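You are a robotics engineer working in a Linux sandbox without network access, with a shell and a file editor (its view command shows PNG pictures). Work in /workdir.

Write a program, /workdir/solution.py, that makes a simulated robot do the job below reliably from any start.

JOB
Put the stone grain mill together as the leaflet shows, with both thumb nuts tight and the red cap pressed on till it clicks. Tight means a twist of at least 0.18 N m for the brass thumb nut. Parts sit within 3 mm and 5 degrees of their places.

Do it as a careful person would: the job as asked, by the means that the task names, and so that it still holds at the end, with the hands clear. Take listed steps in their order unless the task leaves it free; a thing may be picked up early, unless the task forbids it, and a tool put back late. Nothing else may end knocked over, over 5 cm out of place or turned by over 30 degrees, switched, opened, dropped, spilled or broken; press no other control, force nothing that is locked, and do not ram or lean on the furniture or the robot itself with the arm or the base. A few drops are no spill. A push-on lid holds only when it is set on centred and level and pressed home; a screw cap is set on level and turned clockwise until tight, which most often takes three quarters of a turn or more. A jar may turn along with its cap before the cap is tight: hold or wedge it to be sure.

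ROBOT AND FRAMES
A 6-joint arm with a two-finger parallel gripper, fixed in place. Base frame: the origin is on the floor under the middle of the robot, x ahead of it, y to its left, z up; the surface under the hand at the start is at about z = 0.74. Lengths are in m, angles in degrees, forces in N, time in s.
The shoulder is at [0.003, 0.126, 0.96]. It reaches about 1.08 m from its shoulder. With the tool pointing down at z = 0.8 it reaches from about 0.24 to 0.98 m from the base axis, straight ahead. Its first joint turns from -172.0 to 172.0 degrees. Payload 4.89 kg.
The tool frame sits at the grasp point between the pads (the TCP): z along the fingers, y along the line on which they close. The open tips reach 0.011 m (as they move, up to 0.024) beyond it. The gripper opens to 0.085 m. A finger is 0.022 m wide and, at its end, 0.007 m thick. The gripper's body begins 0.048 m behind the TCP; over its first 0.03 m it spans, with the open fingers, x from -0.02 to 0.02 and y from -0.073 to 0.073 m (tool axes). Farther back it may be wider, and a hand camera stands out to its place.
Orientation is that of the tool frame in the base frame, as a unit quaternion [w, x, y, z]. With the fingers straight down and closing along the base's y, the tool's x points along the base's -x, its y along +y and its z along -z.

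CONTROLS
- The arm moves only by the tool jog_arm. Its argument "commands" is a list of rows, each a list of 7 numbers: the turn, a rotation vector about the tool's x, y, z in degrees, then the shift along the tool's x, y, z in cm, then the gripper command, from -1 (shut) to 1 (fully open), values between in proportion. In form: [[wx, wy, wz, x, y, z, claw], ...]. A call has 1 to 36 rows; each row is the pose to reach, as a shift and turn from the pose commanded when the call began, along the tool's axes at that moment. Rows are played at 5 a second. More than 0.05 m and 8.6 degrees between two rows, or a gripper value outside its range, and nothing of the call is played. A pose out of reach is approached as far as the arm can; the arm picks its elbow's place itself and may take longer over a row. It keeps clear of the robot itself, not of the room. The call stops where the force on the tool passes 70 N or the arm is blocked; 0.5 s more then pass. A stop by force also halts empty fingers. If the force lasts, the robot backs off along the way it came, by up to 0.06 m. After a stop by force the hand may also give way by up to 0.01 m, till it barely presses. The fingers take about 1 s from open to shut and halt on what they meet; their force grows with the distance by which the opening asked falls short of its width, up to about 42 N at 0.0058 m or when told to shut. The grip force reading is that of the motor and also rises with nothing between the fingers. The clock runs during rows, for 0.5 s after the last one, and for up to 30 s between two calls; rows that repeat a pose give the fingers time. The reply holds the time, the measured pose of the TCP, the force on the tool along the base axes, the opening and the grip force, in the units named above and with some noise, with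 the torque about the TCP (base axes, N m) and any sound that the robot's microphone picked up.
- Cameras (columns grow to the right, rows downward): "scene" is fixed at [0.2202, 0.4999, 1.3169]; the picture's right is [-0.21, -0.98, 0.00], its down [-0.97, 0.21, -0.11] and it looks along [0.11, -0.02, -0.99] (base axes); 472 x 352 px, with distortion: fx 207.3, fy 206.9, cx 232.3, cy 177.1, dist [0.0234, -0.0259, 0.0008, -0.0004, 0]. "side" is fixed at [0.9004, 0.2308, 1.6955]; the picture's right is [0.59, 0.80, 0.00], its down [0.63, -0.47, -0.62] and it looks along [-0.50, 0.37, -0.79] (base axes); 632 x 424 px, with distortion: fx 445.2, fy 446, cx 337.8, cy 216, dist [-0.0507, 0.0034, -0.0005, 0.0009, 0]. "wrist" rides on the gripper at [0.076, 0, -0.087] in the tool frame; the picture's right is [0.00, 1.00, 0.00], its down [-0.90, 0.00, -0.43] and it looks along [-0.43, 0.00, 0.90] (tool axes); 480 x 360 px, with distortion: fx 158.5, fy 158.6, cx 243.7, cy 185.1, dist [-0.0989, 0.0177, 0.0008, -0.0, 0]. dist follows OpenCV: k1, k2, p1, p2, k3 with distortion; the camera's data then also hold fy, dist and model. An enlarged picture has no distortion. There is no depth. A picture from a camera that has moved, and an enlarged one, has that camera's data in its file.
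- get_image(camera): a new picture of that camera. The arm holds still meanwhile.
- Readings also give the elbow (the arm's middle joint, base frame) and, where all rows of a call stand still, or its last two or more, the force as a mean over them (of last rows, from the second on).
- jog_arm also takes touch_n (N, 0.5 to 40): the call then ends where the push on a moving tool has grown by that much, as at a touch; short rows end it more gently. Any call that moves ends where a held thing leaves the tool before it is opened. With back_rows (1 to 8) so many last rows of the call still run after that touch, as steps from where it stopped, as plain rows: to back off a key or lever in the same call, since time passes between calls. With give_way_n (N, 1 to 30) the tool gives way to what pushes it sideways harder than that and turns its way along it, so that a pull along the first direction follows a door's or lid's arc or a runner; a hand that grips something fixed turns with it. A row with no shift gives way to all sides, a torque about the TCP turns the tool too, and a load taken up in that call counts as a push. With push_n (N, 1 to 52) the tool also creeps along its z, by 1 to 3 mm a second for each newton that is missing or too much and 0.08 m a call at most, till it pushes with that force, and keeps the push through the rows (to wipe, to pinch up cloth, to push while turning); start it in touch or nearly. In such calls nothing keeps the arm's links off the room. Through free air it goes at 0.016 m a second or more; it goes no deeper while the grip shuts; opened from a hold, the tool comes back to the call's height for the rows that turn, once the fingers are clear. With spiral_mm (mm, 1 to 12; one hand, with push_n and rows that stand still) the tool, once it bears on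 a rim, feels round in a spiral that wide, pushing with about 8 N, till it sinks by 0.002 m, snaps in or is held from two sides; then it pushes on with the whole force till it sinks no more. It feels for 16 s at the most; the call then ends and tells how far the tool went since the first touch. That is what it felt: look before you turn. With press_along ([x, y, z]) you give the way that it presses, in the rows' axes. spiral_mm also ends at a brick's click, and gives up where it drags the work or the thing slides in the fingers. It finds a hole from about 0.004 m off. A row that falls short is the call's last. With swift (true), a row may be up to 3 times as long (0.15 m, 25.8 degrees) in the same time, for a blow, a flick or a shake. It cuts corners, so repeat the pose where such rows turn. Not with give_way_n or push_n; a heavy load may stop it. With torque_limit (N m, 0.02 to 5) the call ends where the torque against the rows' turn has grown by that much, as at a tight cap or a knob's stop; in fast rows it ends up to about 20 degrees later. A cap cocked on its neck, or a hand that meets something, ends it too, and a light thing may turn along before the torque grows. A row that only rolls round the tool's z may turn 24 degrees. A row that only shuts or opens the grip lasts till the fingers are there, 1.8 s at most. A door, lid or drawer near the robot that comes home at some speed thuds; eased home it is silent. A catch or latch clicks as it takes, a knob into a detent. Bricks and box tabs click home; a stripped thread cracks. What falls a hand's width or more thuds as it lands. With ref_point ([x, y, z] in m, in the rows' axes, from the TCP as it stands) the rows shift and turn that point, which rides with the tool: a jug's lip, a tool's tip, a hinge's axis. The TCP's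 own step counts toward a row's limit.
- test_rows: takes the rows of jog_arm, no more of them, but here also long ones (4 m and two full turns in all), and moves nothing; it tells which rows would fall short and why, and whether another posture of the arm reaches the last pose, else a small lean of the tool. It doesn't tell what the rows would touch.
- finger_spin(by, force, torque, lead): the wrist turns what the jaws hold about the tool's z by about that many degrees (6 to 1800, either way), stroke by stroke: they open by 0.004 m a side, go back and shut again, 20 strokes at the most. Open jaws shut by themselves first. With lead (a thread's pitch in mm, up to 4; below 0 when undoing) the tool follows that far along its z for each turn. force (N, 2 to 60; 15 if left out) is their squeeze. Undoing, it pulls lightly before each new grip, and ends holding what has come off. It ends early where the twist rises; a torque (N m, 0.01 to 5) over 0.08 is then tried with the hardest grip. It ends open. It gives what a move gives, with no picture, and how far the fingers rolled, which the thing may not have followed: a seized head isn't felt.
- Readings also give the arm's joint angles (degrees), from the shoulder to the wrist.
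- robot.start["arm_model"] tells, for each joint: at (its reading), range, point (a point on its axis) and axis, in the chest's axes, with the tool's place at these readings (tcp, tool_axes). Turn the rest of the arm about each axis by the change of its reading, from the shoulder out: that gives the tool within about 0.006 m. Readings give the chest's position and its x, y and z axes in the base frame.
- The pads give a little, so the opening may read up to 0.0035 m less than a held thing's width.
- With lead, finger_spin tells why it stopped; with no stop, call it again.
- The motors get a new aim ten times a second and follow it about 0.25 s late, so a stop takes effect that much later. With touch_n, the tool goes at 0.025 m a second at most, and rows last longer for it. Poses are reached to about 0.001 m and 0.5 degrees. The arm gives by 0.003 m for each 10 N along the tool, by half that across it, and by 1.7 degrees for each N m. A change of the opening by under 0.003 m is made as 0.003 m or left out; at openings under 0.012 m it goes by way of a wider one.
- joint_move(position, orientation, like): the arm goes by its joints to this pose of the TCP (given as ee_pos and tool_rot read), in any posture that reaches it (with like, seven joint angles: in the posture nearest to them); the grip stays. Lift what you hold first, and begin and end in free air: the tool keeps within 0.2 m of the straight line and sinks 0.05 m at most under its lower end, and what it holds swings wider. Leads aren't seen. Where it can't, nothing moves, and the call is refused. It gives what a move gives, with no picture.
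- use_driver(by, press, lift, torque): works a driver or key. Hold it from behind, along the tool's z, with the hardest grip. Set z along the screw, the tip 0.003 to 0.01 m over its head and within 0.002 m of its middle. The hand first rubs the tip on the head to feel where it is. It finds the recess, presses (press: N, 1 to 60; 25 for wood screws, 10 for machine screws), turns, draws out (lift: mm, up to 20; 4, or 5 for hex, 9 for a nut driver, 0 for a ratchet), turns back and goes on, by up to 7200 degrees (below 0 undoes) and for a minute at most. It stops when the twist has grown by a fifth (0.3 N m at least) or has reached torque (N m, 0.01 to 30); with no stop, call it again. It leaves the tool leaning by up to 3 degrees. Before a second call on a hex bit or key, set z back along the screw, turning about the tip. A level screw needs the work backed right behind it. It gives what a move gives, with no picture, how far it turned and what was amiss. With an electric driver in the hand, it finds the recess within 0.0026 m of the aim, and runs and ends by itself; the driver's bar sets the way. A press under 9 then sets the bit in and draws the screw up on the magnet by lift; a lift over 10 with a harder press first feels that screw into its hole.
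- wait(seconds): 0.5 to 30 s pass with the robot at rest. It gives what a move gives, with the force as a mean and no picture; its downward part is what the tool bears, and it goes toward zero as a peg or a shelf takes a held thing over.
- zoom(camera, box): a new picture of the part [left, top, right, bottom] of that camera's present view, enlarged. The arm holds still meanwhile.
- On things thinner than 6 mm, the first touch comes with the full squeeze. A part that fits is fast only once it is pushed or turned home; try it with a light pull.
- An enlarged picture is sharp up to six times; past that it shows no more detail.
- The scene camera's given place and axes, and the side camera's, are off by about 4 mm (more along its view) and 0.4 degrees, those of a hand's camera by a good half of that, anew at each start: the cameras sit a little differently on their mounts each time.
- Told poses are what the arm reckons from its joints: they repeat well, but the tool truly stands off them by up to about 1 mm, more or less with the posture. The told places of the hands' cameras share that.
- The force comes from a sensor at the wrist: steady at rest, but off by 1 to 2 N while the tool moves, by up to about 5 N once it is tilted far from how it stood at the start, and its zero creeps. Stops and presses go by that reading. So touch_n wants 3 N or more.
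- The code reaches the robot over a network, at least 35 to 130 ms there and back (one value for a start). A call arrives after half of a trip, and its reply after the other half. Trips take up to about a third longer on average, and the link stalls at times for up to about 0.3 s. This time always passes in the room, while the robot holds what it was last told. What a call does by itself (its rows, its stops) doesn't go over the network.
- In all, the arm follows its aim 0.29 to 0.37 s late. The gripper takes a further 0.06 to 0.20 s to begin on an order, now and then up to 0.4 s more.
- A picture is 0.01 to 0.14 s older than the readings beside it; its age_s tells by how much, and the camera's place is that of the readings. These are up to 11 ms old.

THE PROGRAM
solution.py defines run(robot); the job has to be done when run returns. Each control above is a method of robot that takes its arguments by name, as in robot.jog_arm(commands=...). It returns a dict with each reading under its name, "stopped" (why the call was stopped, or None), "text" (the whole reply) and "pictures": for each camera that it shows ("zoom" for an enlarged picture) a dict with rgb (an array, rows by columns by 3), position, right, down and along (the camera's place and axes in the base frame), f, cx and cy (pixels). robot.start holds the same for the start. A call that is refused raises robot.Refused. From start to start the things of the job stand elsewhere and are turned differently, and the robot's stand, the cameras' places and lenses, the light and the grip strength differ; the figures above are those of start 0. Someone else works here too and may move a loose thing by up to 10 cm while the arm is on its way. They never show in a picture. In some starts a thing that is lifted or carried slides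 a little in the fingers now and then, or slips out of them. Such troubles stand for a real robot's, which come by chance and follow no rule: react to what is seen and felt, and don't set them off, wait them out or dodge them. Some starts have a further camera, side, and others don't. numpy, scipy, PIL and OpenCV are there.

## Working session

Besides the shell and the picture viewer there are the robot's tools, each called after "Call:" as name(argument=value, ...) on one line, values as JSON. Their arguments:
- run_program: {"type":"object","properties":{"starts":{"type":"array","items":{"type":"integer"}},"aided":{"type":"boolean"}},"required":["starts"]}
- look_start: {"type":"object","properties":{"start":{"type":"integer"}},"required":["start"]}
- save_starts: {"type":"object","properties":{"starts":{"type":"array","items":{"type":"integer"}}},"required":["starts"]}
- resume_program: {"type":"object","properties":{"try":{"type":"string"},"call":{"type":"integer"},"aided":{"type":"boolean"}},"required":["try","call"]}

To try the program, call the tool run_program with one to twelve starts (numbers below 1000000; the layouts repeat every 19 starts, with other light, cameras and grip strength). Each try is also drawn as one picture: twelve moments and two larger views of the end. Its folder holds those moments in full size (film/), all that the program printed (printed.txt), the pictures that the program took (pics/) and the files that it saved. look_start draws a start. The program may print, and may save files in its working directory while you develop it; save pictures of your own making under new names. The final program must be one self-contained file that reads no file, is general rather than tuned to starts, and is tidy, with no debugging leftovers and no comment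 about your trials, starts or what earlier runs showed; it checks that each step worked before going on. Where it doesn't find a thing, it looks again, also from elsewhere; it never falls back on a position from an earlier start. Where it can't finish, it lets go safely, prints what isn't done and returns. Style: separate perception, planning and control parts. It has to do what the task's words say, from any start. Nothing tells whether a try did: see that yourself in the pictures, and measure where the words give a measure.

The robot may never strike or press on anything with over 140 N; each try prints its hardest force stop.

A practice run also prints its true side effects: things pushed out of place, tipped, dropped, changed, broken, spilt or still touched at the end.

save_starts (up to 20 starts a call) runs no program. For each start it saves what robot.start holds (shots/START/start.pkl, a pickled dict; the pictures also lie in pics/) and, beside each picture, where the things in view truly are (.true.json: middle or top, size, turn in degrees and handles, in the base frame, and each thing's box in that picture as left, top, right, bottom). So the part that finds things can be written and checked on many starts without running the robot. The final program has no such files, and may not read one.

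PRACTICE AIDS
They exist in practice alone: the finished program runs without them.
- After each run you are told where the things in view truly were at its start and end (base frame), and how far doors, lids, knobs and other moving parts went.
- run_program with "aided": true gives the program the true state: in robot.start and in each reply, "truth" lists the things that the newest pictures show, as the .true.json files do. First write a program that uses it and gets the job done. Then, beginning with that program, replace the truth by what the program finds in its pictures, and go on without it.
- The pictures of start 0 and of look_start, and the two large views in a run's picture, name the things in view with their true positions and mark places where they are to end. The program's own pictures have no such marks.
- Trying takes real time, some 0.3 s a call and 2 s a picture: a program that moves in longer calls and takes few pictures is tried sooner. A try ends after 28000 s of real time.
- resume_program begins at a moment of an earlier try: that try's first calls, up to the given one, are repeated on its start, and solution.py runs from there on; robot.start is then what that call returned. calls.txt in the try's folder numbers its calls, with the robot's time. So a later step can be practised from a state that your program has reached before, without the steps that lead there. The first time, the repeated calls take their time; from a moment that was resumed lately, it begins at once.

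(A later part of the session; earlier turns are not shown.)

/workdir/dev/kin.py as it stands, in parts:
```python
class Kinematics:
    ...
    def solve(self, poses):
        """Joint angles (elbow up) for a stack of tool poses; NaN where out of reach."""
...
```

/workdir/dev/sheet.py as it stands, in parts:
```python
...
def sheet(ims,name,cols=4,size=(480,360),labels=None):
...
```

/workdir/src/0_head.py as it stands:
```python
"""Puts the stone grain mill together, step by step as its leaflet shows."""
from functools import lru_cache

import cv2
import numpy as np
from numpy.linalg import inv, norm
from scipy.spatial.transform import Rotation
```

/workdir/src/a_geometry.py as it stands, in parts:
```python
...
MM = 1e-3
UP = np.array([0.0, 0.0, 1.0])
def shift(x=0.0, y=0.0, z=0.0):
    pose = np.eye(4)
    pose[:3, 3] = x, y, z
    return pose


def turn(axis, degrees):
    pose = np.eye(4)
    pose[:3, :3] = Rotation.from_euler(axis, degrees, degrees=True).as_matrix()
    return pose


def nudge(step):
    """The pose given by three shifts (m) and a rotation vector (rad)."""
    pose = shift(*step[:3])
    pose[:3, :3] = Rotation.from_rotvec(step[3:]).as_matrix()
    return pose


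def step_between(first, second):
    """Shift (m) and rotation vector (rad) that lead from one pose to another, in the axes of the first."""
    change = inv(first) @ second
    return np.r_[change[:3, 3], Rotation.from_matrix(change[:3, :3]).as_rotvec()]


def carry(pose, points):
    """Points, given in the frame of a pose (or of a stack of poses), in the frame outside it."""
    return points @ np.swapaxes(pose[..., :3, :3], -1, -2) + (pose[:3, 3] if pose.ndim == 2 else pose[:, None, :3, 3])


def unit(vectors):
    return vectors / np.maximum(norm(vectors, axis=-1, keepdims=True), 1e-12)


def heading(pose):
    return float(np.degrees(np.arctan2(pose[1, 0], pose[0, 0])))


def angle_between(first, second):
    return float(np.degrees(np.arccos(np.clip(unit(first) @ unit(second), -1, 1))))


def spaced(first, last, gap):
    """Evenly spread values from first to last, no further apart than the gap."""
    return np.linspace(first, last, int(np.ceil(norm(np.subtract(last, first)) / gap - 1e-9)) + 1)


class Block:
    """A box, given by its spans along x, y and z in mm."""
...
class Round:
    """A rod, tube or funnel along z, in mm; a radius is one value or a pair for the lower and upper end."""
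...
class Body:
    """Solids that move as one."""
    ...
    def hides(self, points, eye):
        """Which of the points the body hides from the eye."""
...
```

```bash
cd /workdir
cat > dev/fit0.py <<'EOF'
class Camera:
    """The hand camera's true place relative to its told place, shared by all views."""

    def __init__(self):
        self.correction = np.eye(4)


class View:
    """One picture with the place it was taken from."""

    def __init__(self, picture, camera, blockers=()):
        axes = np.column_stack([picture["right"], picture["down"], picture["along"]])
        self.told = shift(*picture["position"])
        self.told[:3, :3] = Rotation.from_matrix(axes).as_matrix()
        self.camera, self.blockers = camera, list(blockers)
        self.focus = np.array([picture["f"], picture.get("fy", picture["f"])])
        self.centre = np.array([picture["cx"], picture["cy"]])
        self.dist = picture.get("dist")
        self.rgb = picture["rgb"].astype(np.float32)

    @property
    def pose(self):
        return self.told @ self.camera.correction

    def pixels(self, points, pose=None):
        local = carry(inv(self.pose if pose is None else pose), points)
        flat = local[..., :2] / np.maximum(local[..., 2:], 1e-3)
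        if self.dist is not None:
            square = np.minimum(np.sum(flat ** 2, axis=-1, keepdims=True), 6.0)
            flat = flat * (1 + self.dist[0] * square + self.dist[1] * square ** 2)
        return flat * self.focus + self.centre

    def frames(self, pixels, border=3):
        return ((pixels >= border) & (pixels < np.array(self.rgb.shape[1::-1]) - 1 - border)).all(axis=-1)

    def sample(self, pixels, image=None):
        flat = pixels.reshape(len(pixels), -1, 2).astype(np.float32)
        values = cv2.remap(self.rgb if image is None else image, flat, None, cv2.INTER_LINEAR, borderMode=cv2.BORDER_REPLICATE)
        return values.reshape(*pixels.shape[:-1], -1)
EOF
cat > dev/t_ortho.py <<'EOF'
import pickle,sys
sys.path.insert(0,'dev');from sheet import *
for f in ('src/0_head.py','src/a_geometry.py','dev/fit0.py'): exec(open(f).read())
D=pickle.load(open('runs/007_start4/data.pkl','rb'))
cam=Camera()
def ortho(p,pose,xr,yr,k=4,plane='xy',off=0):
    v=View(p,cam)
    a,b=np.meshgrid(np.arange(xr[0],xr[1],1/k),np.arange(yr[1],yr[0],-1/k));o=np.full_like(a,off)
    X=np.stack({'xy':(a,b,o),'xz':(a,o,b),'yz':(o,a,b)}[plane],-1)*MM
    im=np.clip(v.sample(v.pixels(carry(pose,X))),0,255).astype('u1').copy()
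    for x in range(int(np.ceil(xr[0]/10))*10,xr[1],10):
        for y in range(int(np.ceil(yr[0]/10))*10,yr[1],10):
            cv2.circle(im,(int((x-xr[0])*k),int((yr[1]-y)*k)),1,(0,0,255) if x%50 and y%50 else (0,255,0),-1)
    return im
if __name__=='__main__':
    V=D['views'][('beech mill stand',0)]
    P=shift(0.482,0.404,0.752)@turn('z',-97)
    for i,p in enumerate(V): print(i,np.round(carry(inv(P),p['position'])*1e3),p['f'])
    sheet([ortho(V[0],P,(-100,100),(-80,80),off=60),ortho(V[8],P,(-100,100),(-80,80),off=60),ortho(V[6],P,(-100,100),(-80,80),off=60),ortho(V[5],P,(-100,100),(0,160),plane='xz',off=-68)],'m1.png',cols=2,size=(800,640))
EOF
python3 dev/t_ortho.py
```

```text
0 [-13.  12. 357.] 540.2
1 [ 38.  66. 337.] 518.8
2 [-56. -49. 338.] 518.4
3 [ 149. -122.  296.] 562.2
4 [  17. -164.  304.] 539.8
5 [166.  17. 303.] 534.9
6 [ 76. -62. 329.] 518.8
7 [ 92.  34. 329.] 515.7
8 [-16. -96. 330.] 518.8
9 [ 16.  96. 329.] 516.0
10 [-90. -34. 330.] 518.8
11 [-91.  33. 329.] 513.4
12 [-27. -33. 354.] 540.2
13 [ 28.  34. 355.] 540.5
```

View /workdir/m1.png

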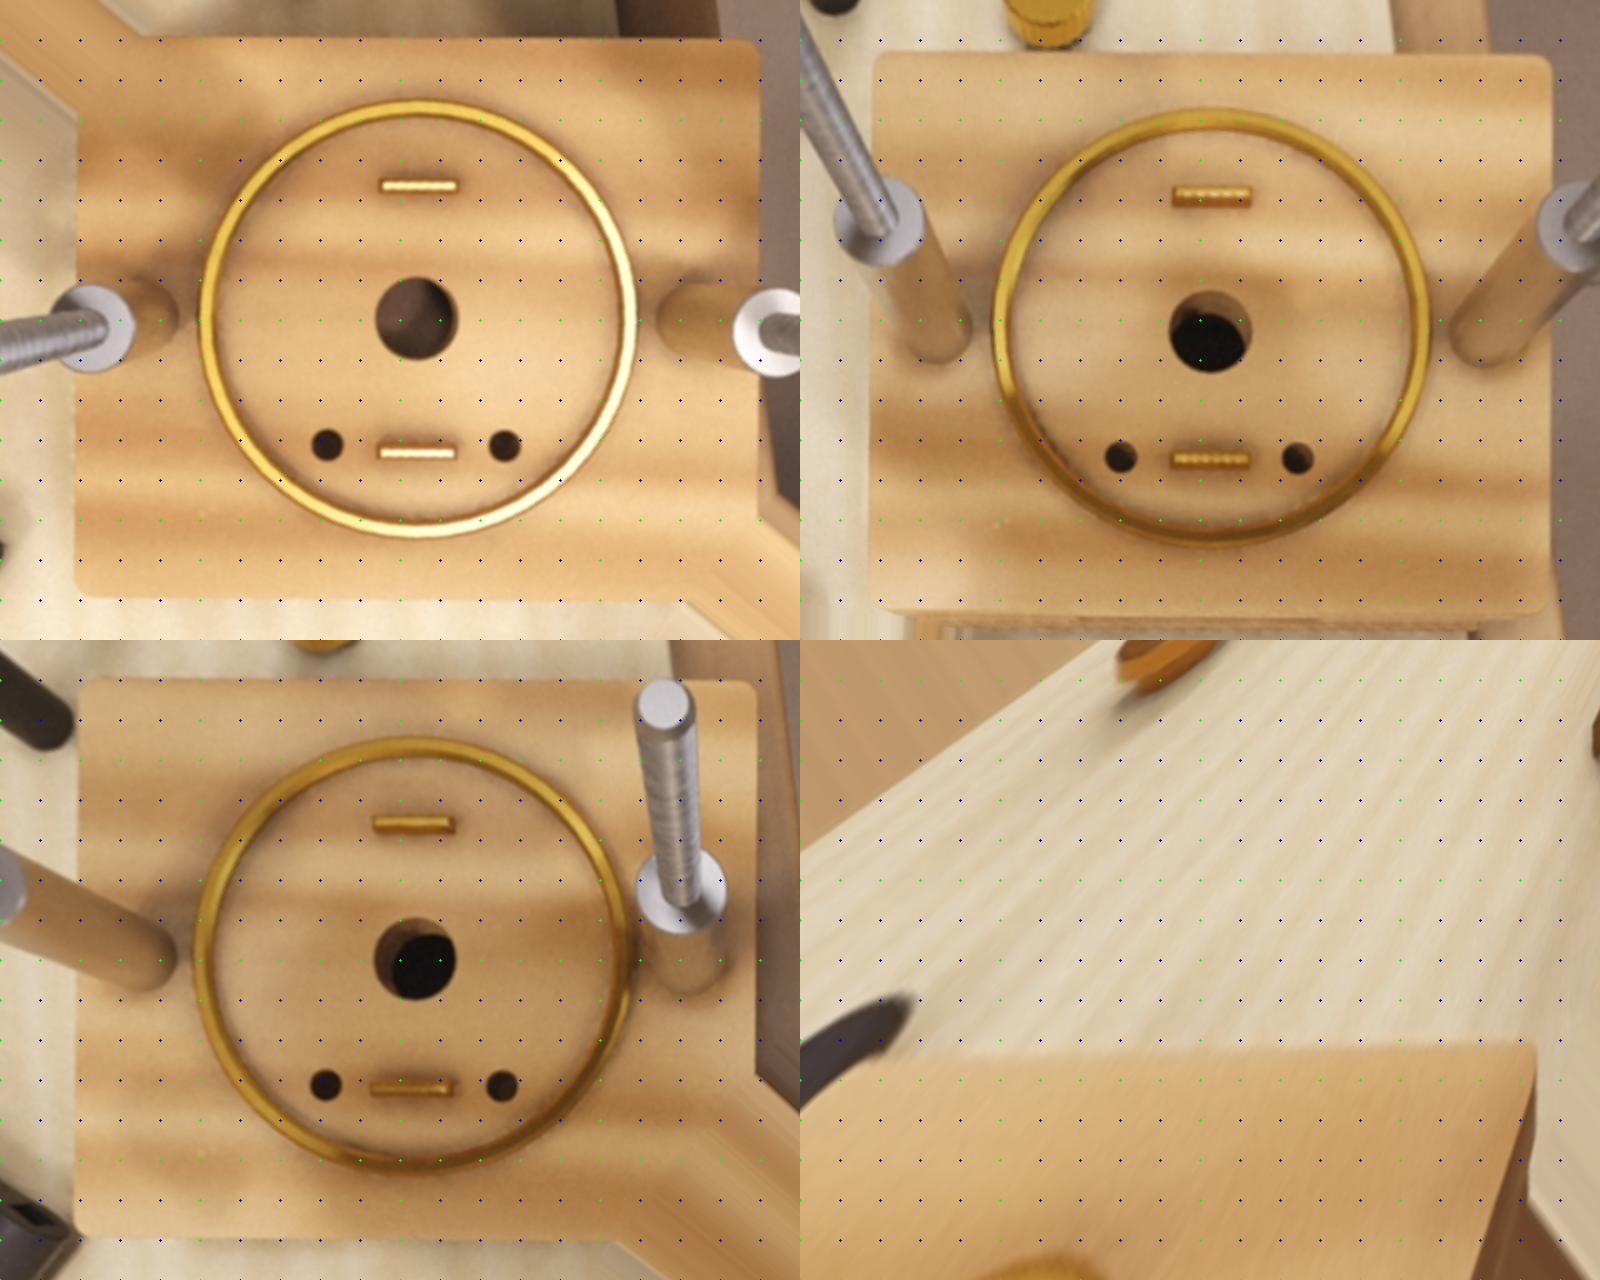

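```bash
cd /workdir; cat > src/c_vision.py <<'EOF'
# ======================================================================================
# Perception: fitting a model's edges to pictures
# ======================================================================================

class Camera:
    """The hand camera's true place relative to its told place, shared by all views."""

    SPREAD = np.array([3 * MM] * 3 + [0.005] * 3)

    def __init__(self):
        self.correction = np.eye(4)


class View:
    """One picture, the place it was taken from, and the (body, pose) pairs that may hide things in it."""

    def __init__(self, picture, camera, blockers=()):
        axes = np.column_stack([picture["right"], picture["down"], picture["along"]])
        self.told = shift(*picture["position"])
        self.told[:3, :3] = Rotation.from_matrix(axes).as_matrix()
        self.camera, self.blockers = camera, list(blockers)
        self.focus = np.array([picture["f"], picture.get("fy", picture["f"])])
        self.centre = np.array([picture["cx"], picture["cy"]])
        self.dist = picture.get("dist")
        self.rgb = picture["rgb"].astype(np.float32)

    @property
    def pose(self):
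        return self.told @ self.camera.correction

    @property
    def eye(self):
        return self.pose[:3, 3]

    @cached_property
    def slopes(self):
        """The picture's structure tensor (xx, xy, yy), as contrast per pixel."""
        return structure(self.rgb)

    def pixels(self, points, pose=None):
        local = carry(inv(self.pose if pose is None else pose), points)
        flat = local[..., :2] / np.maximum(local[..., 2:], 1e-3)
        if self.dist is not None:
            square = np.minimum(np.sum(flat ** 2, axis=-1, keepdims=True), 6.0)
            flat = flat * (1 + self.dist[0] * square + self.dist[1] * square ** 2)
        return flat * self.focus + self.centre

    def scale(self, point):
        """Pixels to the metre at a point."""
        return self.focus[0] / max(carry(inv(self.pose), point)[2], 0.02)

    def frames(self, pixels, border=3):
        return ((pixels >= border) & (pixels < np.array(self.rgb.shape[1::-1]) - 1 - border)).all(axis=-1)

    def sample(self, pixels, image=None):
        flat = pixels.reshape(len(pixels), -1, 2).astype(np.float32)
        values = cv2.remap(self.rgb if image is None else image, flat, None, cv2.INTER_LINEAR,
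                           borderMode=cv2.BORDER_REPLICATE)
        return values.reshape(*pixels.shape[:-1], -1)

    def shows(self, points, blockers=()):
        """Which points are in the picture and not hidden."""
        shown = self.frames(self.pixels(points))
        for body, pose in [*blockers, *self.blockers]:
            back = inv(pose)
            if shown.any():
                shown[shown] = ~body.hides(carry(back, points[shown]), carry(back, self.eye))
        return shown


def structure(rgb):
    smooth = cv2.GaussianBlur(rgb, (0, 0), 0.9)
    level = cv2.GaussianBlur(rgb.mean(axis=2), (0, 0), 2.5)[..., None] + 25
    dx, dy = (cv2.Sobel(smooth, cv2.CV_32F, *order, scale=1 / 8) / level for order in ((1, 0), (0, 1)))
    return np.dstack([(dx * dx).sum(axis=2), (dx * dy).sum(axis=2), (dy * dy).sum(axis=2)])


def edge_likeness(tensor, normal):
    """From 0 to 1: how plainly a structure tensor shows an edge with the given normal."""
    x, y = normal[..., 0], normal[..., 1]
    across = tensor[..., 0] * x * x + 2 * tensor[..., 1] * x * y + tensor[..., 2] * y * y
    contrast = np.sqrt(np.maximum(across - 3 * (tensor[..., 0] + tensor[..., 2] - across), 0))
    return contrast / (contrast + 0.05)


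class Sighting:
    """The edge points of a model that one view should show, and where it does show them."""

    def __init__(self, view, model, pose, others=()):
        points, tangents = model.edges_from(carry(inv(pose), view.eye))
        shown = view.shows(carry(pose, points), [(model.body, pose), *others])
        self.view, self.points, self.tangents = view, points[shown], tangents[shown]
        self.found = self.normals = self.weights = None

    def __len__(self):
        return len(self.points)

    def expected(self, pose):
        pixels = self.view.pixels(carry(pose, self.points))
        along = unit(self.view.pixels(carry(pose, self.points + 0.1 * MM * self.tangents)) - pixels)
        return pixels, np.c_[-along[:, 1], along[:, 0]]

    def slide(self, pose, reach):
        """Match the outline as a whole, moved about the picture by up to `reach` metres."""
        pixels, normals = self.expected(pose)
        span = reach * self.view.scale(carry(pose, self.points).mean(axis=0))
        steps = spaced(-span, span, max(1.0, span / 24))
        moves = np.stack(np.meshgrid(steps, steps), -1).reshape(-1, 2)
        some = slice(None, None, len(self) // 250 + 1)
        tensors = self.view.sample(pixels[some, None] + moves, self.view.slopes)
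        scores = edge_likeness(tensors, normals[some, None]).mean(axis=0)
        best = moves[np.argmax(scores * (1 - 0.15 * np.sum(moves ** 2, axis=1) / span ** 2))]
        self.found, self.normals, self.weights = pixels + best, normals, np.ones(len(self))

    def seek(self, pose, span):
        """Match each point with the plainest edge within about `span` pixels across it."""
        pixels, normals = self.expected(pose)
        across = np.arange(-np.ceil(span) - 4, np.ceil(span) + 4.1, 0.5)
        width = np.clip(0.5 * MM * self.view.scale(carry(pose, self.points).mean(axis=0)), 1, 3)
        along = np.linspace(-width, width, 5)[:, None, None] * np.c_[normals[:, 1], -normals[:, 0]]
        lines = pixels[:, None] + across[:, None] * normals[:, None]
        profiles = np.mean([self.view.sample(lines + offset[:, None]) for offset in along], axis=0)
        contrast = norm(gaussian_filter1d(profiles, 1.6, axis=1, order=1), axis=2) * 2
        contrast /= profiles.mean(axis=(1, 2))[:, None] + 25
        peaks = (contrast >= np.roll(contrast, 1, 1)) & (contrast > np.roll(contrast, -1, 1)) & (np.abs(across) < span + 1.5)
        best = np.argmax(peaks * np.sqrt(contrast) * np.exp(-0.5 * (across / span) ** 2), axis=1)
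        rows = np.arange(len(self))
        left, middle, right = (contrast[rows, np.clip(best + k, 0, len(across) - 1)] for k in (-1, 0, 1))
        offsets = across[best] + 0.25 * (right - left) / np.maximum(2 * middle - left - right, 1e-9)
        self.weights = peaks[rows, best] * middle ** 2 / (middle ** 2 + 0.04 ** 2)
        self.found, self.normals = pixels + np.where(self.weights > 0, offsets, 0)[:, None] * normals, normals

    def misses(self, pose, camera_pose=None):
        return np.sum((self.view.pixels(carry(pose, self.points), camera_pose) - self.found) * self.normals, axis=1)

    def support(self, pose):
        """For each point, from 0 to 1: how well the picture bears it out."""
        pixels, normals = self.expected(pose)
        tensors = self.view.sample(pixels[:, None] + np.array([-0.7, 0, 0.7])[:, None] * normals[:, None], self.view.slopes)
        return edge_likeness(tensors, normals[:, None]).max(axis=1)


def adjust(sightings, pose, belief, spread, pivot, tolerance, camera=None):
    """Weighted least squares for a pose, and for the camera's correction if a camera is given.

    The pose strays from `belief` by about `spread`: three shifts and three turns in the frame `pivot`.
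    """
    probes = [nudge(step) for step in np.eye(6) * 1e-5]
    for _ in range(4):
        frame = pose @ pivot
        strayed = step_between(belief @ pivot, frame)
        spreads = spread
        if camera:
            strayed, spreads = np.r_[strayed, step_between(np.eye(4), camera.correction)], np.r_[spread, camera.SPREAD]
        matrix, vector = np.diag(spreads ** -2.0), -strayed / spreads ** 2
        for sighting in sightings:
            misses = sighting.misses(pose)
            columns = [sighting.misses(frame @ probe @ inv(pivot)) for probe in probes]
            if camera:
                columns += [sighting.misses(pose, sighting.view.pose @ probe) for probe in probes]
            slopes = (np.array(columns) - misses) / 1e-5
            weights = sighting.weights / (1 + (misses / tolerance) ** 2) ** 2 * min(1, 60 / len(sighting)) / 0.5 ** 2
            matrix += (slopes * weights) @ slopes.T
            vector -= (slopes * weights) @ misses
        step = np.linalg.solve(matrix, vector)
        pose = frame @ nudge(step[:6]) @ inv(pivot)
        if camera:
            camera.correction = camera.correction @ nudge(step[6:])
    return pose


def fit(model, pose, views, spread, reach=0.0, pivot=np.eye(4), others=(), camera=None):
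    """The pose near the given one that best explains the views, and its support from 0 to 1."""
    belief, spread = pose, np.asarray(spread, float)

    def sight():
        return [sighting for sighting in (Sighting(view, model, pose, others) for view in views) if len(sighting) >= 12]

    if reach:
        sightings = sight()
        for sighting in sightings:
            sighting.slide(pose, reach)
        pose = adjust(sightings, pose, belief, spread, pivot, 50.0, camera)
    sightings = sight()
    if not sightings:
        return pose, 0.0
    for span in (4.0, 3.0, 2.0, 1.5, 1.5):
        for sighting in sightings:
            sighting.seek(pose, span)
        pose = adjust(sightings, pose, belief, spread, pivot, span, camera)
    return pose, float(np.concatenate([sighting.support(pose) for sighting in sightings]).mean())


EOF
cat > src/0_head.py <<'EOF'
"""Puts the stone grain mill together, step by step as its leaflet shows."""
from functools import cached_property, lru_cache

import cv2
import numpy as np
from numpy.linalg import inv, norm
from scipy.ndimage import gaussian_filter1d
from scipy.spatial.transform import Rotation

EOF
cat > src/b_models.py <<'EOF'
# ======================================================================================
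# Models: the shapes of the mill's parts, in mm, each standing on z = 0 the way it is fitted
# ======================================================================================

def circle(radius, z, x=0.0, y=0.0, arc=(0, 360), at=np.eye(4)):
    """Points and tangents along a round edge."""
    count = int(np.clip(np.radians(arc[1] - arc[0]) * radius / 1.5, 20, 90))
    angles = np.radians(np.linspace(*arc, count, endpoint=False))
    cos, sin, zero = np.cos(angles), np.sin(angles), np.zeros(count)
    return carry(at, np.c_[x + radius * cos, y + radius * sin, z + zero] * MM), np.c_[-sin, cos, zero] @ at[:3, :3].T


def line(first, last):
    """Points and tangents along a straight edge."""
    first, last = np.array(first, float), np.array(last, float)
    count = int(np.clip(norm(last - first) / 1.5, 6, 30))
    shares = (np.arange(count)[:, None] + 1) / (count + 1)
    return (first + shares * (last - first)) * MM, np.tile(unit(last - first), (count, 1))


def rectangle(x, y, z, corner=0.0):
    """The four straight edges of a level rectangle, short of its rounded corners."""
    return ([line((x[0] + corner, side, z), (x[1] - corner, side, z)) for side in y] +
            [line((side, y[0] + corner, z), (side, y[1] - corner, z)) for side in x])


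class Model:
    """A shape: its solids, the edges that show in pictures, and the round solids whose flanks show."""

    def __init__(self, name, solids, edges, flanks=()):
        self.name, self.body, self.edges = name, Body(solids), edges
        self.flanks = [solids[index] for index in flanks]
        self.height = self.body.high[2]

    def edges_from(self, eye):
        """All edge points and tangents as they lie for an eye at the given place."""
        edges = list(self.edges)
        for solid in self.flanks:
            x, y, _ = carry(solid.back, eye)
            if np.hypot(x, y) > 2 * solid.outer.max():
                for side in (-1, 1):
                    angle = np.arctan2(y, x) + side * np.arccos(solid.outer.mean() / np.hypot(x, y))
                    ends = np.c_[solid.outer * np.cos(angle), solid.outer * np.sin(angle), solid.z]
                    edges.append(line(*carry(solid.at, ends) / MM))
        return np.vstack([edge[0] for edge in edges]), np.vstack([edge[1] for edge in edges])


EOF
cat > dev/lib.py <<'EOF'
import pickle,sys,glob,time
sys.path.insert(0,'/workdir/dev');from sheet import *
for f in sorted(glob.glob('/workdir/src/*.py')): exec(compile(open(f).read(),f,'exec'))
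np.set_printoptions(precision=2,suppress=True,linewidth=200)
def overlay(view,items,k=2,crop=None):
    im=cv2.resize(view.rgb.astype('u1'),None,fx=k,fy=k,interpolation=cv2.INTER_CUBIC);A=[]
    for model,pose in items:
        s=Sighting(view,model,pose)
        if not len(s): continue
        px=s.expected(pose)[0];A.append(px)
        for p in px: cv2.circle(im,(int((p[0]+.5)*k*16-8),int((p[1]+.5)*k*16-8)),12,(0,255,255),-1,cv2.LINE_AA,4)
    if crop and A:
        A=np.vstack(A);lo=np.maximum((A.min(0)-crop)*k,0).astype(int);hi=((A.max(0)+crop)*k).astype(int);im=im[lo[1]:hi[1],lo[0]:hi[0]]
    return im
def fmt(P):
    return f"{P[:3,3]*1e3} yaw {heading(P):.2f} tilt {angle_between(P[:3,2],UP):.2f}"
EOF
cat > dev/t_cal.py <<'EOF'
exec(open('/workdir/dev/lib.py').read())
D=pickle.load(open('runs/007_start4/data.pkl','rb'))
cam=Camera()
V=[View(p,cam) for p in D['views'][('beech mill stand',0)]]
def mk(top=60):
    return Model('stand',[Block((-85,85),(-70,70),(0,top)),Round((top,118),8,at=shift(0.068)),Round((top,118),8,at=shift(-0.068)),Round((118,198),4,at=shift(0.068)),Round((118,198),4,at=shift(-0.068))],
      [circle(10.4,top),circle(4,top,22,-31.3),circle(4,top,-22,-31.3),*rectangle((-85,85),(-70,70),top,6)],flanks=(1,2,3,4))
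M=mk();P=shift(0.482,0.404,0.752)@turn('z',-97)
t=time.time()
P,s=fit(M,P,V,[.01,.01,.01,1e-4,1e-4,.05],reach=0.008,camera=cam);print(fmt(P),s,time.time()-t,step_between(np.eye(4),cam.correction)*[1e3,1e3,1e3,57,57,57])
P,s=fit(M,P,V,[.01,.01,.01,1e-4,1e-4,.05],camera=cam);print(fmt(P),s,step_between(np.eye(4),cam.correction)*[1e3,1e3,1e3,57,57,57])
for v in V:
    Q,s=fit(M,P,[v],[.01,.01,.01,1e-4,1e-4,.05]);print(step_between(P,Q)*[1e3,1e3,1e3,57,57,57],round(s,2))
pickle.dump((cam.correction,P),open('dev/cal4.pkl','wb'))
sheet([overlay(V[i],[(M,P)]) for i in (3,4)],'m1.png',cols=2,size=(960,720))
EOF
python3 dev/t_cal.py
```

```text
[481.9  403.68 753.15] yaw -97.52 tilt 0.01 0.6447194771843262 0.7944364547729492 [ 1.78  1.25  0.23 -0.26  0.13  0.14]
[481.89 403.68 753.15] yaw -97.53 tilt 0.01 0.644627682840752 [ 1.77  1.25  0.23 -0.26  0.13  0.14]
[ 0.04  0.19 -0.1  -0.   -0.    0.05] 0.63
[-0.13 -0.1  -0.03 -0.    0.   -0.  ] 0.69
[-0.02  0.    0.08  0.    0.    0.06] 0.58
[ 0.05 -0.27  0.29 -0.    0.    0.08] 0.73
[-0.01  0.05 -0.07  0.   -0.    0.03] 0.66
[-0.07 -0.11 -0.23 -0.   -0.    0.08] 0.67
[ 0.09 -0.21  0.28 -0.    0.    0.07] 0.64
[-0.16 -0.14 -0.29 -0.   -0.   -0.07] 0.68
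[ 0.04 -0.3   0.27  0.    0.   -0.02] 0.6
[ 0.12  0.2   0.32 -0.    0.    0.11] 0.66
[ 0.03  0.04 -0.02 -0.   -0.    0.03] 0.62
[ 0.16  0.02 -0.15 -0.    0.   -0.02] 0.63
[-0.14  0.26 -0.03 -0.    0.    0.06] 0.61
[ 0.01 -0.05  0.36 -0.    0.    0.  ] 0.65
```

View /workdir/m1.png

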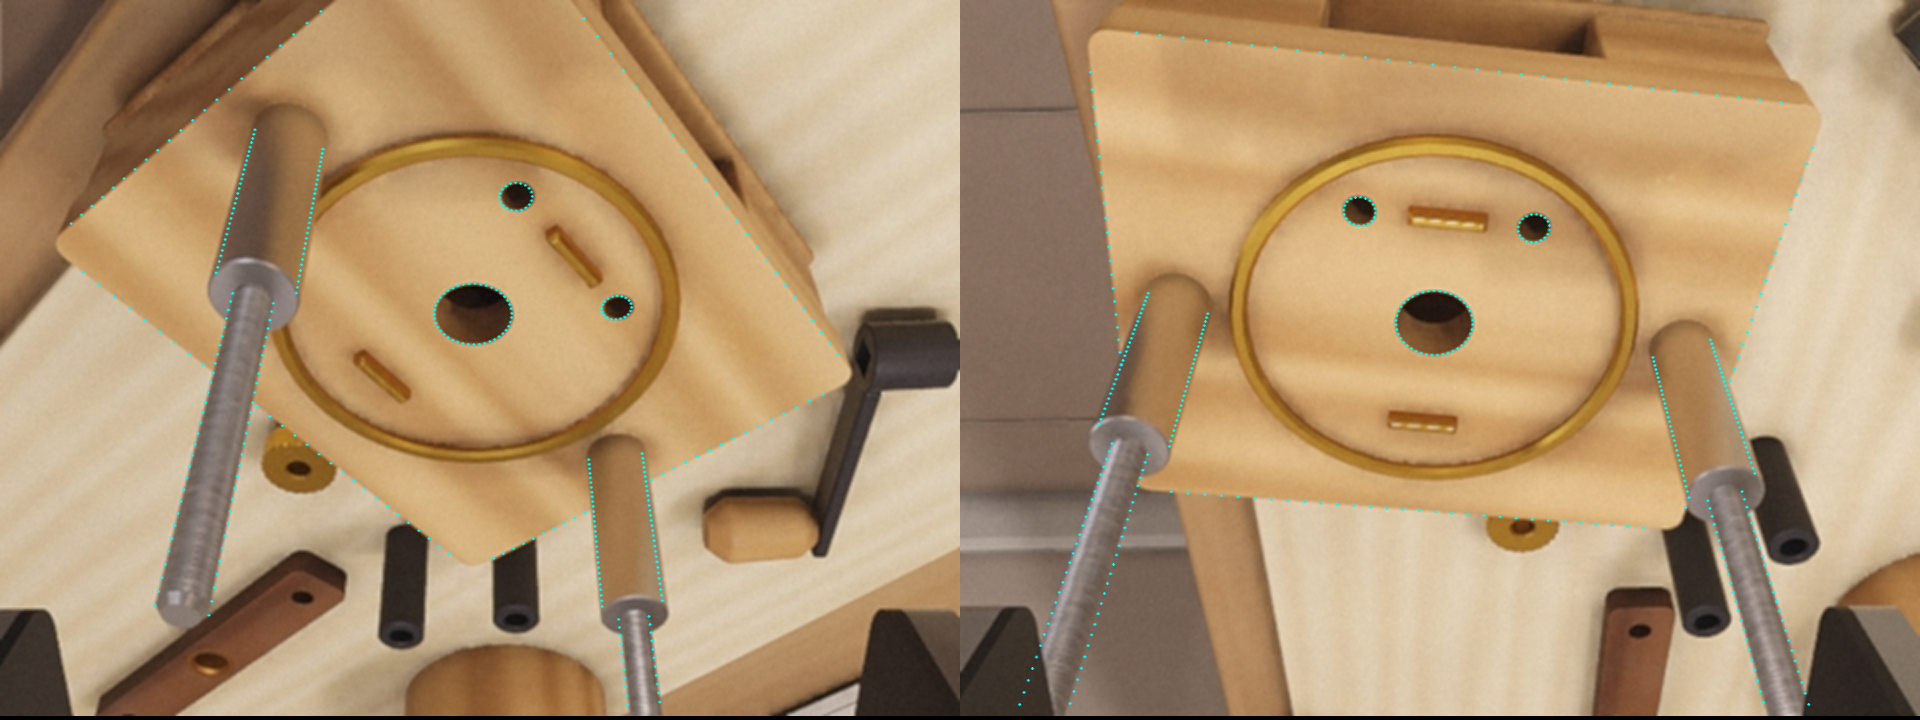

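```bash
cd /workdir; cat > dev/dims.py <<'EOF'
exec(open('/workdir/dev/lib.py').read())
def fit_dims(builder,par,groups,fixed=(),iters=8,spans=(6,5,4,3,2,2,1.5,1.5)):
    """groups: list of [pose, views, spread]"""
    par=dict(par);names=[k for k in par if k not in fixed];p0=dict(par)
    for span in spans:
        M=builder(**par);n=len(names);N=n+6*len(groups)
        A=np.zeros((N,N));b=np.zeros(N)
        for i,k in enumerate(names): A[i,i]+=1/2.**2;b[i]-=(par[k]-p0[k])/2.**2
        Ms=[builder(**dict(par,**{k:par[k]+1e-3})) for k in names]
        for gi,(P,views,spread) in enumerate(groups):
            o=n+6*gi;A[o:o+6,o:o+6]+=np.diag(np.array(spread,float)**-2.)
            for v in views:
                s=Sighting(v,M,P)
                if len(s)<10: continue
                eye=carry(inv(P),v.eye);allp=M.edges_from(eye)[0];mask=v.shows(carry(P,allp),[(M.body,P)])
                s.seek(P,span);m=s.misses(P);J=np.zeros((N,len(s)));keep=s.points
                for i,Mi in enumerate(Ms):
                    q=Mi.edges_from(eye)[0]
                    if len(q)==len(allp): s.points=q[mask];J[i]=(s.misses(P)-m)/1e-3
                s.points=keep
                for i in range(6): J[o+i]=(s.misses(P@nudge(np.eye(6)[i]*1e-5))-m)/1e-5
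                w=s.weights/(1+(m/span)**2)**2*0.3/0.25
                A+=(J*w)@J.T;b-=(J*w)@m
        x=np.linalg.solve(A,b);C=np.sqrt(np.diag(inv(A)))
        for i,k in enumerate(names): par[k]+=x[i]
        for gi,g in enumerate(groups): g[0]=g[0]@nudge(x[n+6*gi:n+6*gi+6])
    print(builder.__name__,' '.join(f'{k}={par[k]:.2f}'+('' if C[i]<0.15 else f'(~{C[i]:.1f})') for i,k in enumerate(names)))
    return builder(**par)
D=pickle.load(open('runs/007_start4/data.pkl','rb'))
cam=Camera();cam.correction,PS=pickle.load(open('dev/cal4.pkl','rb'))
S2=pickle.load(open('runs/006_start2/side.pkl','rb'));SV2=pickle.load(open('runs/006_start2/survey.pkl','rb'))
cam2=Camera()
def truth_pose(t,off=(0,0,0)):
    return shift(t['centre'][0],t['centre'][1],0.752)@turn('z',t['yaw'])@shift(*np.array(off)*MM)
def groups(name,off=(0,0,0),yaw=1e-5):
    G=[]
    for (n,i),ps in D['views'].items():
        if n==name: G.append([truth_pose(D['truth'][i],off),[View(p,cam) for p in ps],[.01,.01,1e-6,1e-6,1e-6,yaw]])
    return G
def side(name,M,off=(0,0,0),yaw=1e-5):
    G=[]
    for (n,i,px),p in S2.items():
        if n==name:
            v=View(p,cam2);P=truth_pose(SV2['T'][i],off)
            P,s=fit(M,P,[v],[.004,.004,.004,1e-5,1e-5,yaw],reach=0.005)
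            G.append([P,[v],[.01,.01,.01,1e-6,1e-6,yaw]])
    return G
EOF
cat > dev/t_dims1.py <<'EOF'
exec(open('/workdir/dev/dims.py').read())
def stand(top=61,hole=10.4,hx=22.01,hy=31.3,hr=4,X=85,Y=70,px=68,pr=8,sh=118,tr=4,tip=198,ri=50.6,ro=54.2,rh=64,ly=33,lz=65,ox=35.5,oz0=5.2,oz1=45.2,oy=68,tipr=3):
    S=[Block((-X,X),(-Y,Y),(oz1,top)),Block((-83,-ox),(-oy,oy),(0,oz1)),Block((ox,83),(-oy,oy),(0,oz1)),Round((top,rh),ro,ri)]
    for s in(1,-1): S+=[Round((top,sh),pr,at=shift(s*px*MM)),Round((sh,tip-1),tr,at=shift(s*px*MM))]
    E=[circle(hole,top),circle(hr,top,hx,-hy),circle(hr,top,-hx,-hy),*rectangle((-X,X),(-Y,Y),top,6),circle(ro,top),circle(ri,top)]
    for s in(1,-1): E+=[circle(pr,sh,s*px),circle(tipr,tip,s*px),line((s*ox,-oy,oz0),(s*ox,-oy,oz1))]
    E+=[line((-ox,-Y,oz1),(ox,-Y,oz1)),line((-ox,-Y,oz0),(ox,-Y,oz0))]
    return Model('stand',S,E,flanks=(4,5,6,7))
def defaults(f): return dict(zip(f.__code__.co_varnames,[d+0.003 for d in f.__defaults__]))
G=groups('beech mill stand',yaw=.05);G[0][0]=shift(z=-0.00115)@PS
M=fit_dims(stand,defaults(stand),G,fixed=('ly','lz','rh'))
G2=side('beech mill stand',M,yaw=.03)
V2=[g[1][0] for g in G2]
P,s=fit(M,truth_pose(SV2['T'][0]),V2+[View(p,cam2) for p in SV2['P'][1:]],[.001,.001,.0005,1e-5,1e-5,.01],reach=0.005,camera=cam2);print(fmt(P),s,step_between(np.eye(4),cam2.correction)*[1e3,1e3,1e3,57,57,57])
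pickle.dump(cam2.correction,open('dev/cal2.pkl','wb'))
G+=side('beech mill stand',M,yaw=.03)
M=fit_dims(stand,defaults(stand),G,fixed=('ly','lz','rh'))
ims=[overlay(G[-1][1][0],[(M,G[-1][0])],k=3,crop=10)]
def bush(r=14,h=26,hi=8.3,z1=14,r2=10,rb=7.5,zb=25):
    return Model('',[Round((z1,h),r,rb),Round((2,z1),r2)],[circle(r,h),circle(hi,h),circle(r,z1)],flanks=(0,1))
def ring(r=12.5,h=9,ri=7.7): return Model('',[Round((0,h),r,ri)],[circle(r,h),circle(ri,h),circle(r,0)],flanks=(0,))
def runner(r=36,h=18,hr=14,hh=32,sq=5.5,fx=19.5,fr=3.7): return Model('',[Round((0,h),r),Round((h,hh),hr)],[circle(r,h),circle(r,0),circle(hr,hh),*rectangle((-sq,sq),(-sq,sq),hh),circle(fr,h,fx),circle(fr,h,-fx)],flanks=(0,1))
def bed(r=36,h=20,f=30,ri=14.6):
    return Model('',[Block((-20,20),(-f,-15),(0,h)),Block((-20,20),(15,f),(0,h)),Round((0,h),f,ri),Block((-31,31),(-18,18),(0,h))],[circle(ri,h)]+[e for z in (0,h) for e in (circle(r,z,arc=(-54,54)),circle(r,z,arc=(126,234)),line((-19,f,z),(19,f,z)),line((-19,-f,z),(19,-f,z)))])
def casing(r=49,ri=41,h=58,hc=56): return Model('',[Round((0,hc),r,ri),Round((hc,h),(r,r-3),ri)],[circle(r,hc),circle(ri,h),circle(r,0)],flanks=(0,))
def hopper(r=50,h=52,zb=40,rf=49,zf=6.5,rt=18,zt=8,ri=48.5,hi=52): return Model('',[Round((zb,h),r,r-1.5),Round((zt,zb),(rt+1.5,r),(rt,r-1.5)),Round((zf-2,zf),rf,rt)],[circle(r,h),circle(r,zb),circle(rf,zf),circle(rt,zt)],flanks=(0,))
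def sleeve(r=9,h=50,ri=4.7): return Model('',[Round((0,h),r,ri)],[circle(r,h),circle(ri,h),circle(r,0)],flanks=(0,))
def nut(r=13.7,h=15,ri=4.5,z0=4,he=14.5): return Model('',[Round((z0,he),r,ri),Round((0,z0),10)],[circle(r,he),circle(ri,h),circle(r,z0)],flanks=(0,))
def cap(r=12,h=15,rt=10.5,he=13.5): return Model('',[Round((0,he),r),Round((he,h),(r,rt))],[circle(r,he),circle(rt,h),circle(r,0)],flanks=(0,))
def bridge(X=83,Y=14,h=12,hx=68,hr=4.7,ro=10.5,ri=8): return Model('',[Block((-X,X),(-Y,Y),(0,h))],[*rectangle((-X,X),(-Y,Y),h,4),*rectangle((-X,X),(-Y,Y),0,4),circle(hr,h,hx),circle(hr,h,-hx),circle(ri,h),circle(ro,h)])
def drawer(X=34,Y=44,h=36,w=4,kr=9,kz=18,k0=53,k1=62,sr=4.5):
    at=shift(0,0,kz*MM)@turn('x',90)
    return Model('',[Block((-X,-X+w),(-Y,Y),(0,h)),Block((X-w,X),(-Y,Y),(0,h)),Block((-X,X),(-Y,-Y+w),(0,h)),Block((-X,X),(Y-w,Y),(0,h)),Round((k0,k1),kr,at=at),Round((Y,k0),sr,at=at)],
      [*rectangle((-X,X),(-Y,Y),h,3),*rectangle((-X,X),(-Y,Y),0,3),*rectangle((-X+w,X-w),(-Y+w,Y-w),h,1),circle(kr,k0,at=at),circle(kr,k1,at=at)],flanks=(4,5))
for f,name,off,yaw in ((bush,'bronze bush',0,0),(ring,'white spacer ring',0,0),(runner,'round runner stone',0,1),(bed,'flat-sided bed stone',0,1),(casing,'beech casing',0,0),(hopper,'copper hopper',0,0),(sleeve,'black sleeve',0,0),(nut,'brass thumb nut',0,0),(cap,'red spindle cap',0,0),(bridge,'dark bridge bar',0,1),(drawer,'flour catcher',9,1)):
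    yaw=.05 if yaw else 1e-5
    G=groups(name,(0,off,0),yaw)+side(name,f(),(0,off,0),yaw)
    M=fit_dims(f,defaults(f),G,fixed=('zb',) if f is bush else ())
    ims.append(overlay(G[-1][1][0],[(M,G[-1][0])],k=4,crop=8))
sheet(ims,'m1.png',cols=4,size=(480,400))
EOF
python3 dev/t_dims1.py
```

```text
stand top=61.08 hole=10.30 hx=22.04 hy=31.57 hr=3.90 X=85.00 Y=69.96 px=68.04 pr=8.85 sh=121.43 tr=3.93 tip=197.68 ri=50.30 ro=53.79 ox=35.11 oz0=5.85(~0.6) oz1=45.19(~0.2) oy=68.09 tipr=3.01
[331.12 569.06 751.78] yaw -0.04 tilt 0.00 0.681937436248529 [ 2.1   1.44 -1.64  0.09  0.01  0.13]
stand top=61.13 hole=10.29 hx=22.04 hy=31.56 hr=3.89 X=84.99 Y=69.96 px=68.05 pr=8.87 sh=121.25 tr=3.91 tip=197.56 ri=50.29 ro=53.90 ox=35.06 oz0=5.63(~0.2) oz1=45.26 oy=68.26 tipr=3.01
bush r=13.92 h=24.69 hi=8.05 z1=14.26 r2=9.61(~0.2) rb=7.50(~2.0)
ring r=12.39 h=8.12 ri=7.48
runner r=35.73 h=17.52 hr=14.59 hh=31.80 sq=5.14 fx=19.42 fr=3.79
bed r=35.80 h=19.24 f=29.75 ri=14.61
casing r=49.01 ri=40.44 h=55.93 hc=56.05
hopper r=48.41(~0.3) h=52.94(~0.8) zb=36.16(~0.9) rf=48.36(~0.3) zf=8.00(~1.1) rt=20.27 zt=8.78(~1.1) ri=48.50(~2.0) hi=52.00(~2.0)
sleeve r=8.88 h=48.72 ri=4.44
nut r=13.79 h=13.39 ri=4.41 z0=4.18 he=13.59
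cap r=11.91 h=14.83 rt=10.03 he=12.60
bridge X=83.04 Y=13.92 h=11.11 hx=68.07 hr=4.69 ro=8.55 ri=7.07
drawer X=33.69 Y=43.19 h=35.06 w=3.43 kr=9.20 kz=18.47 k0=53.62 k1=61.40 sr=4.99
```

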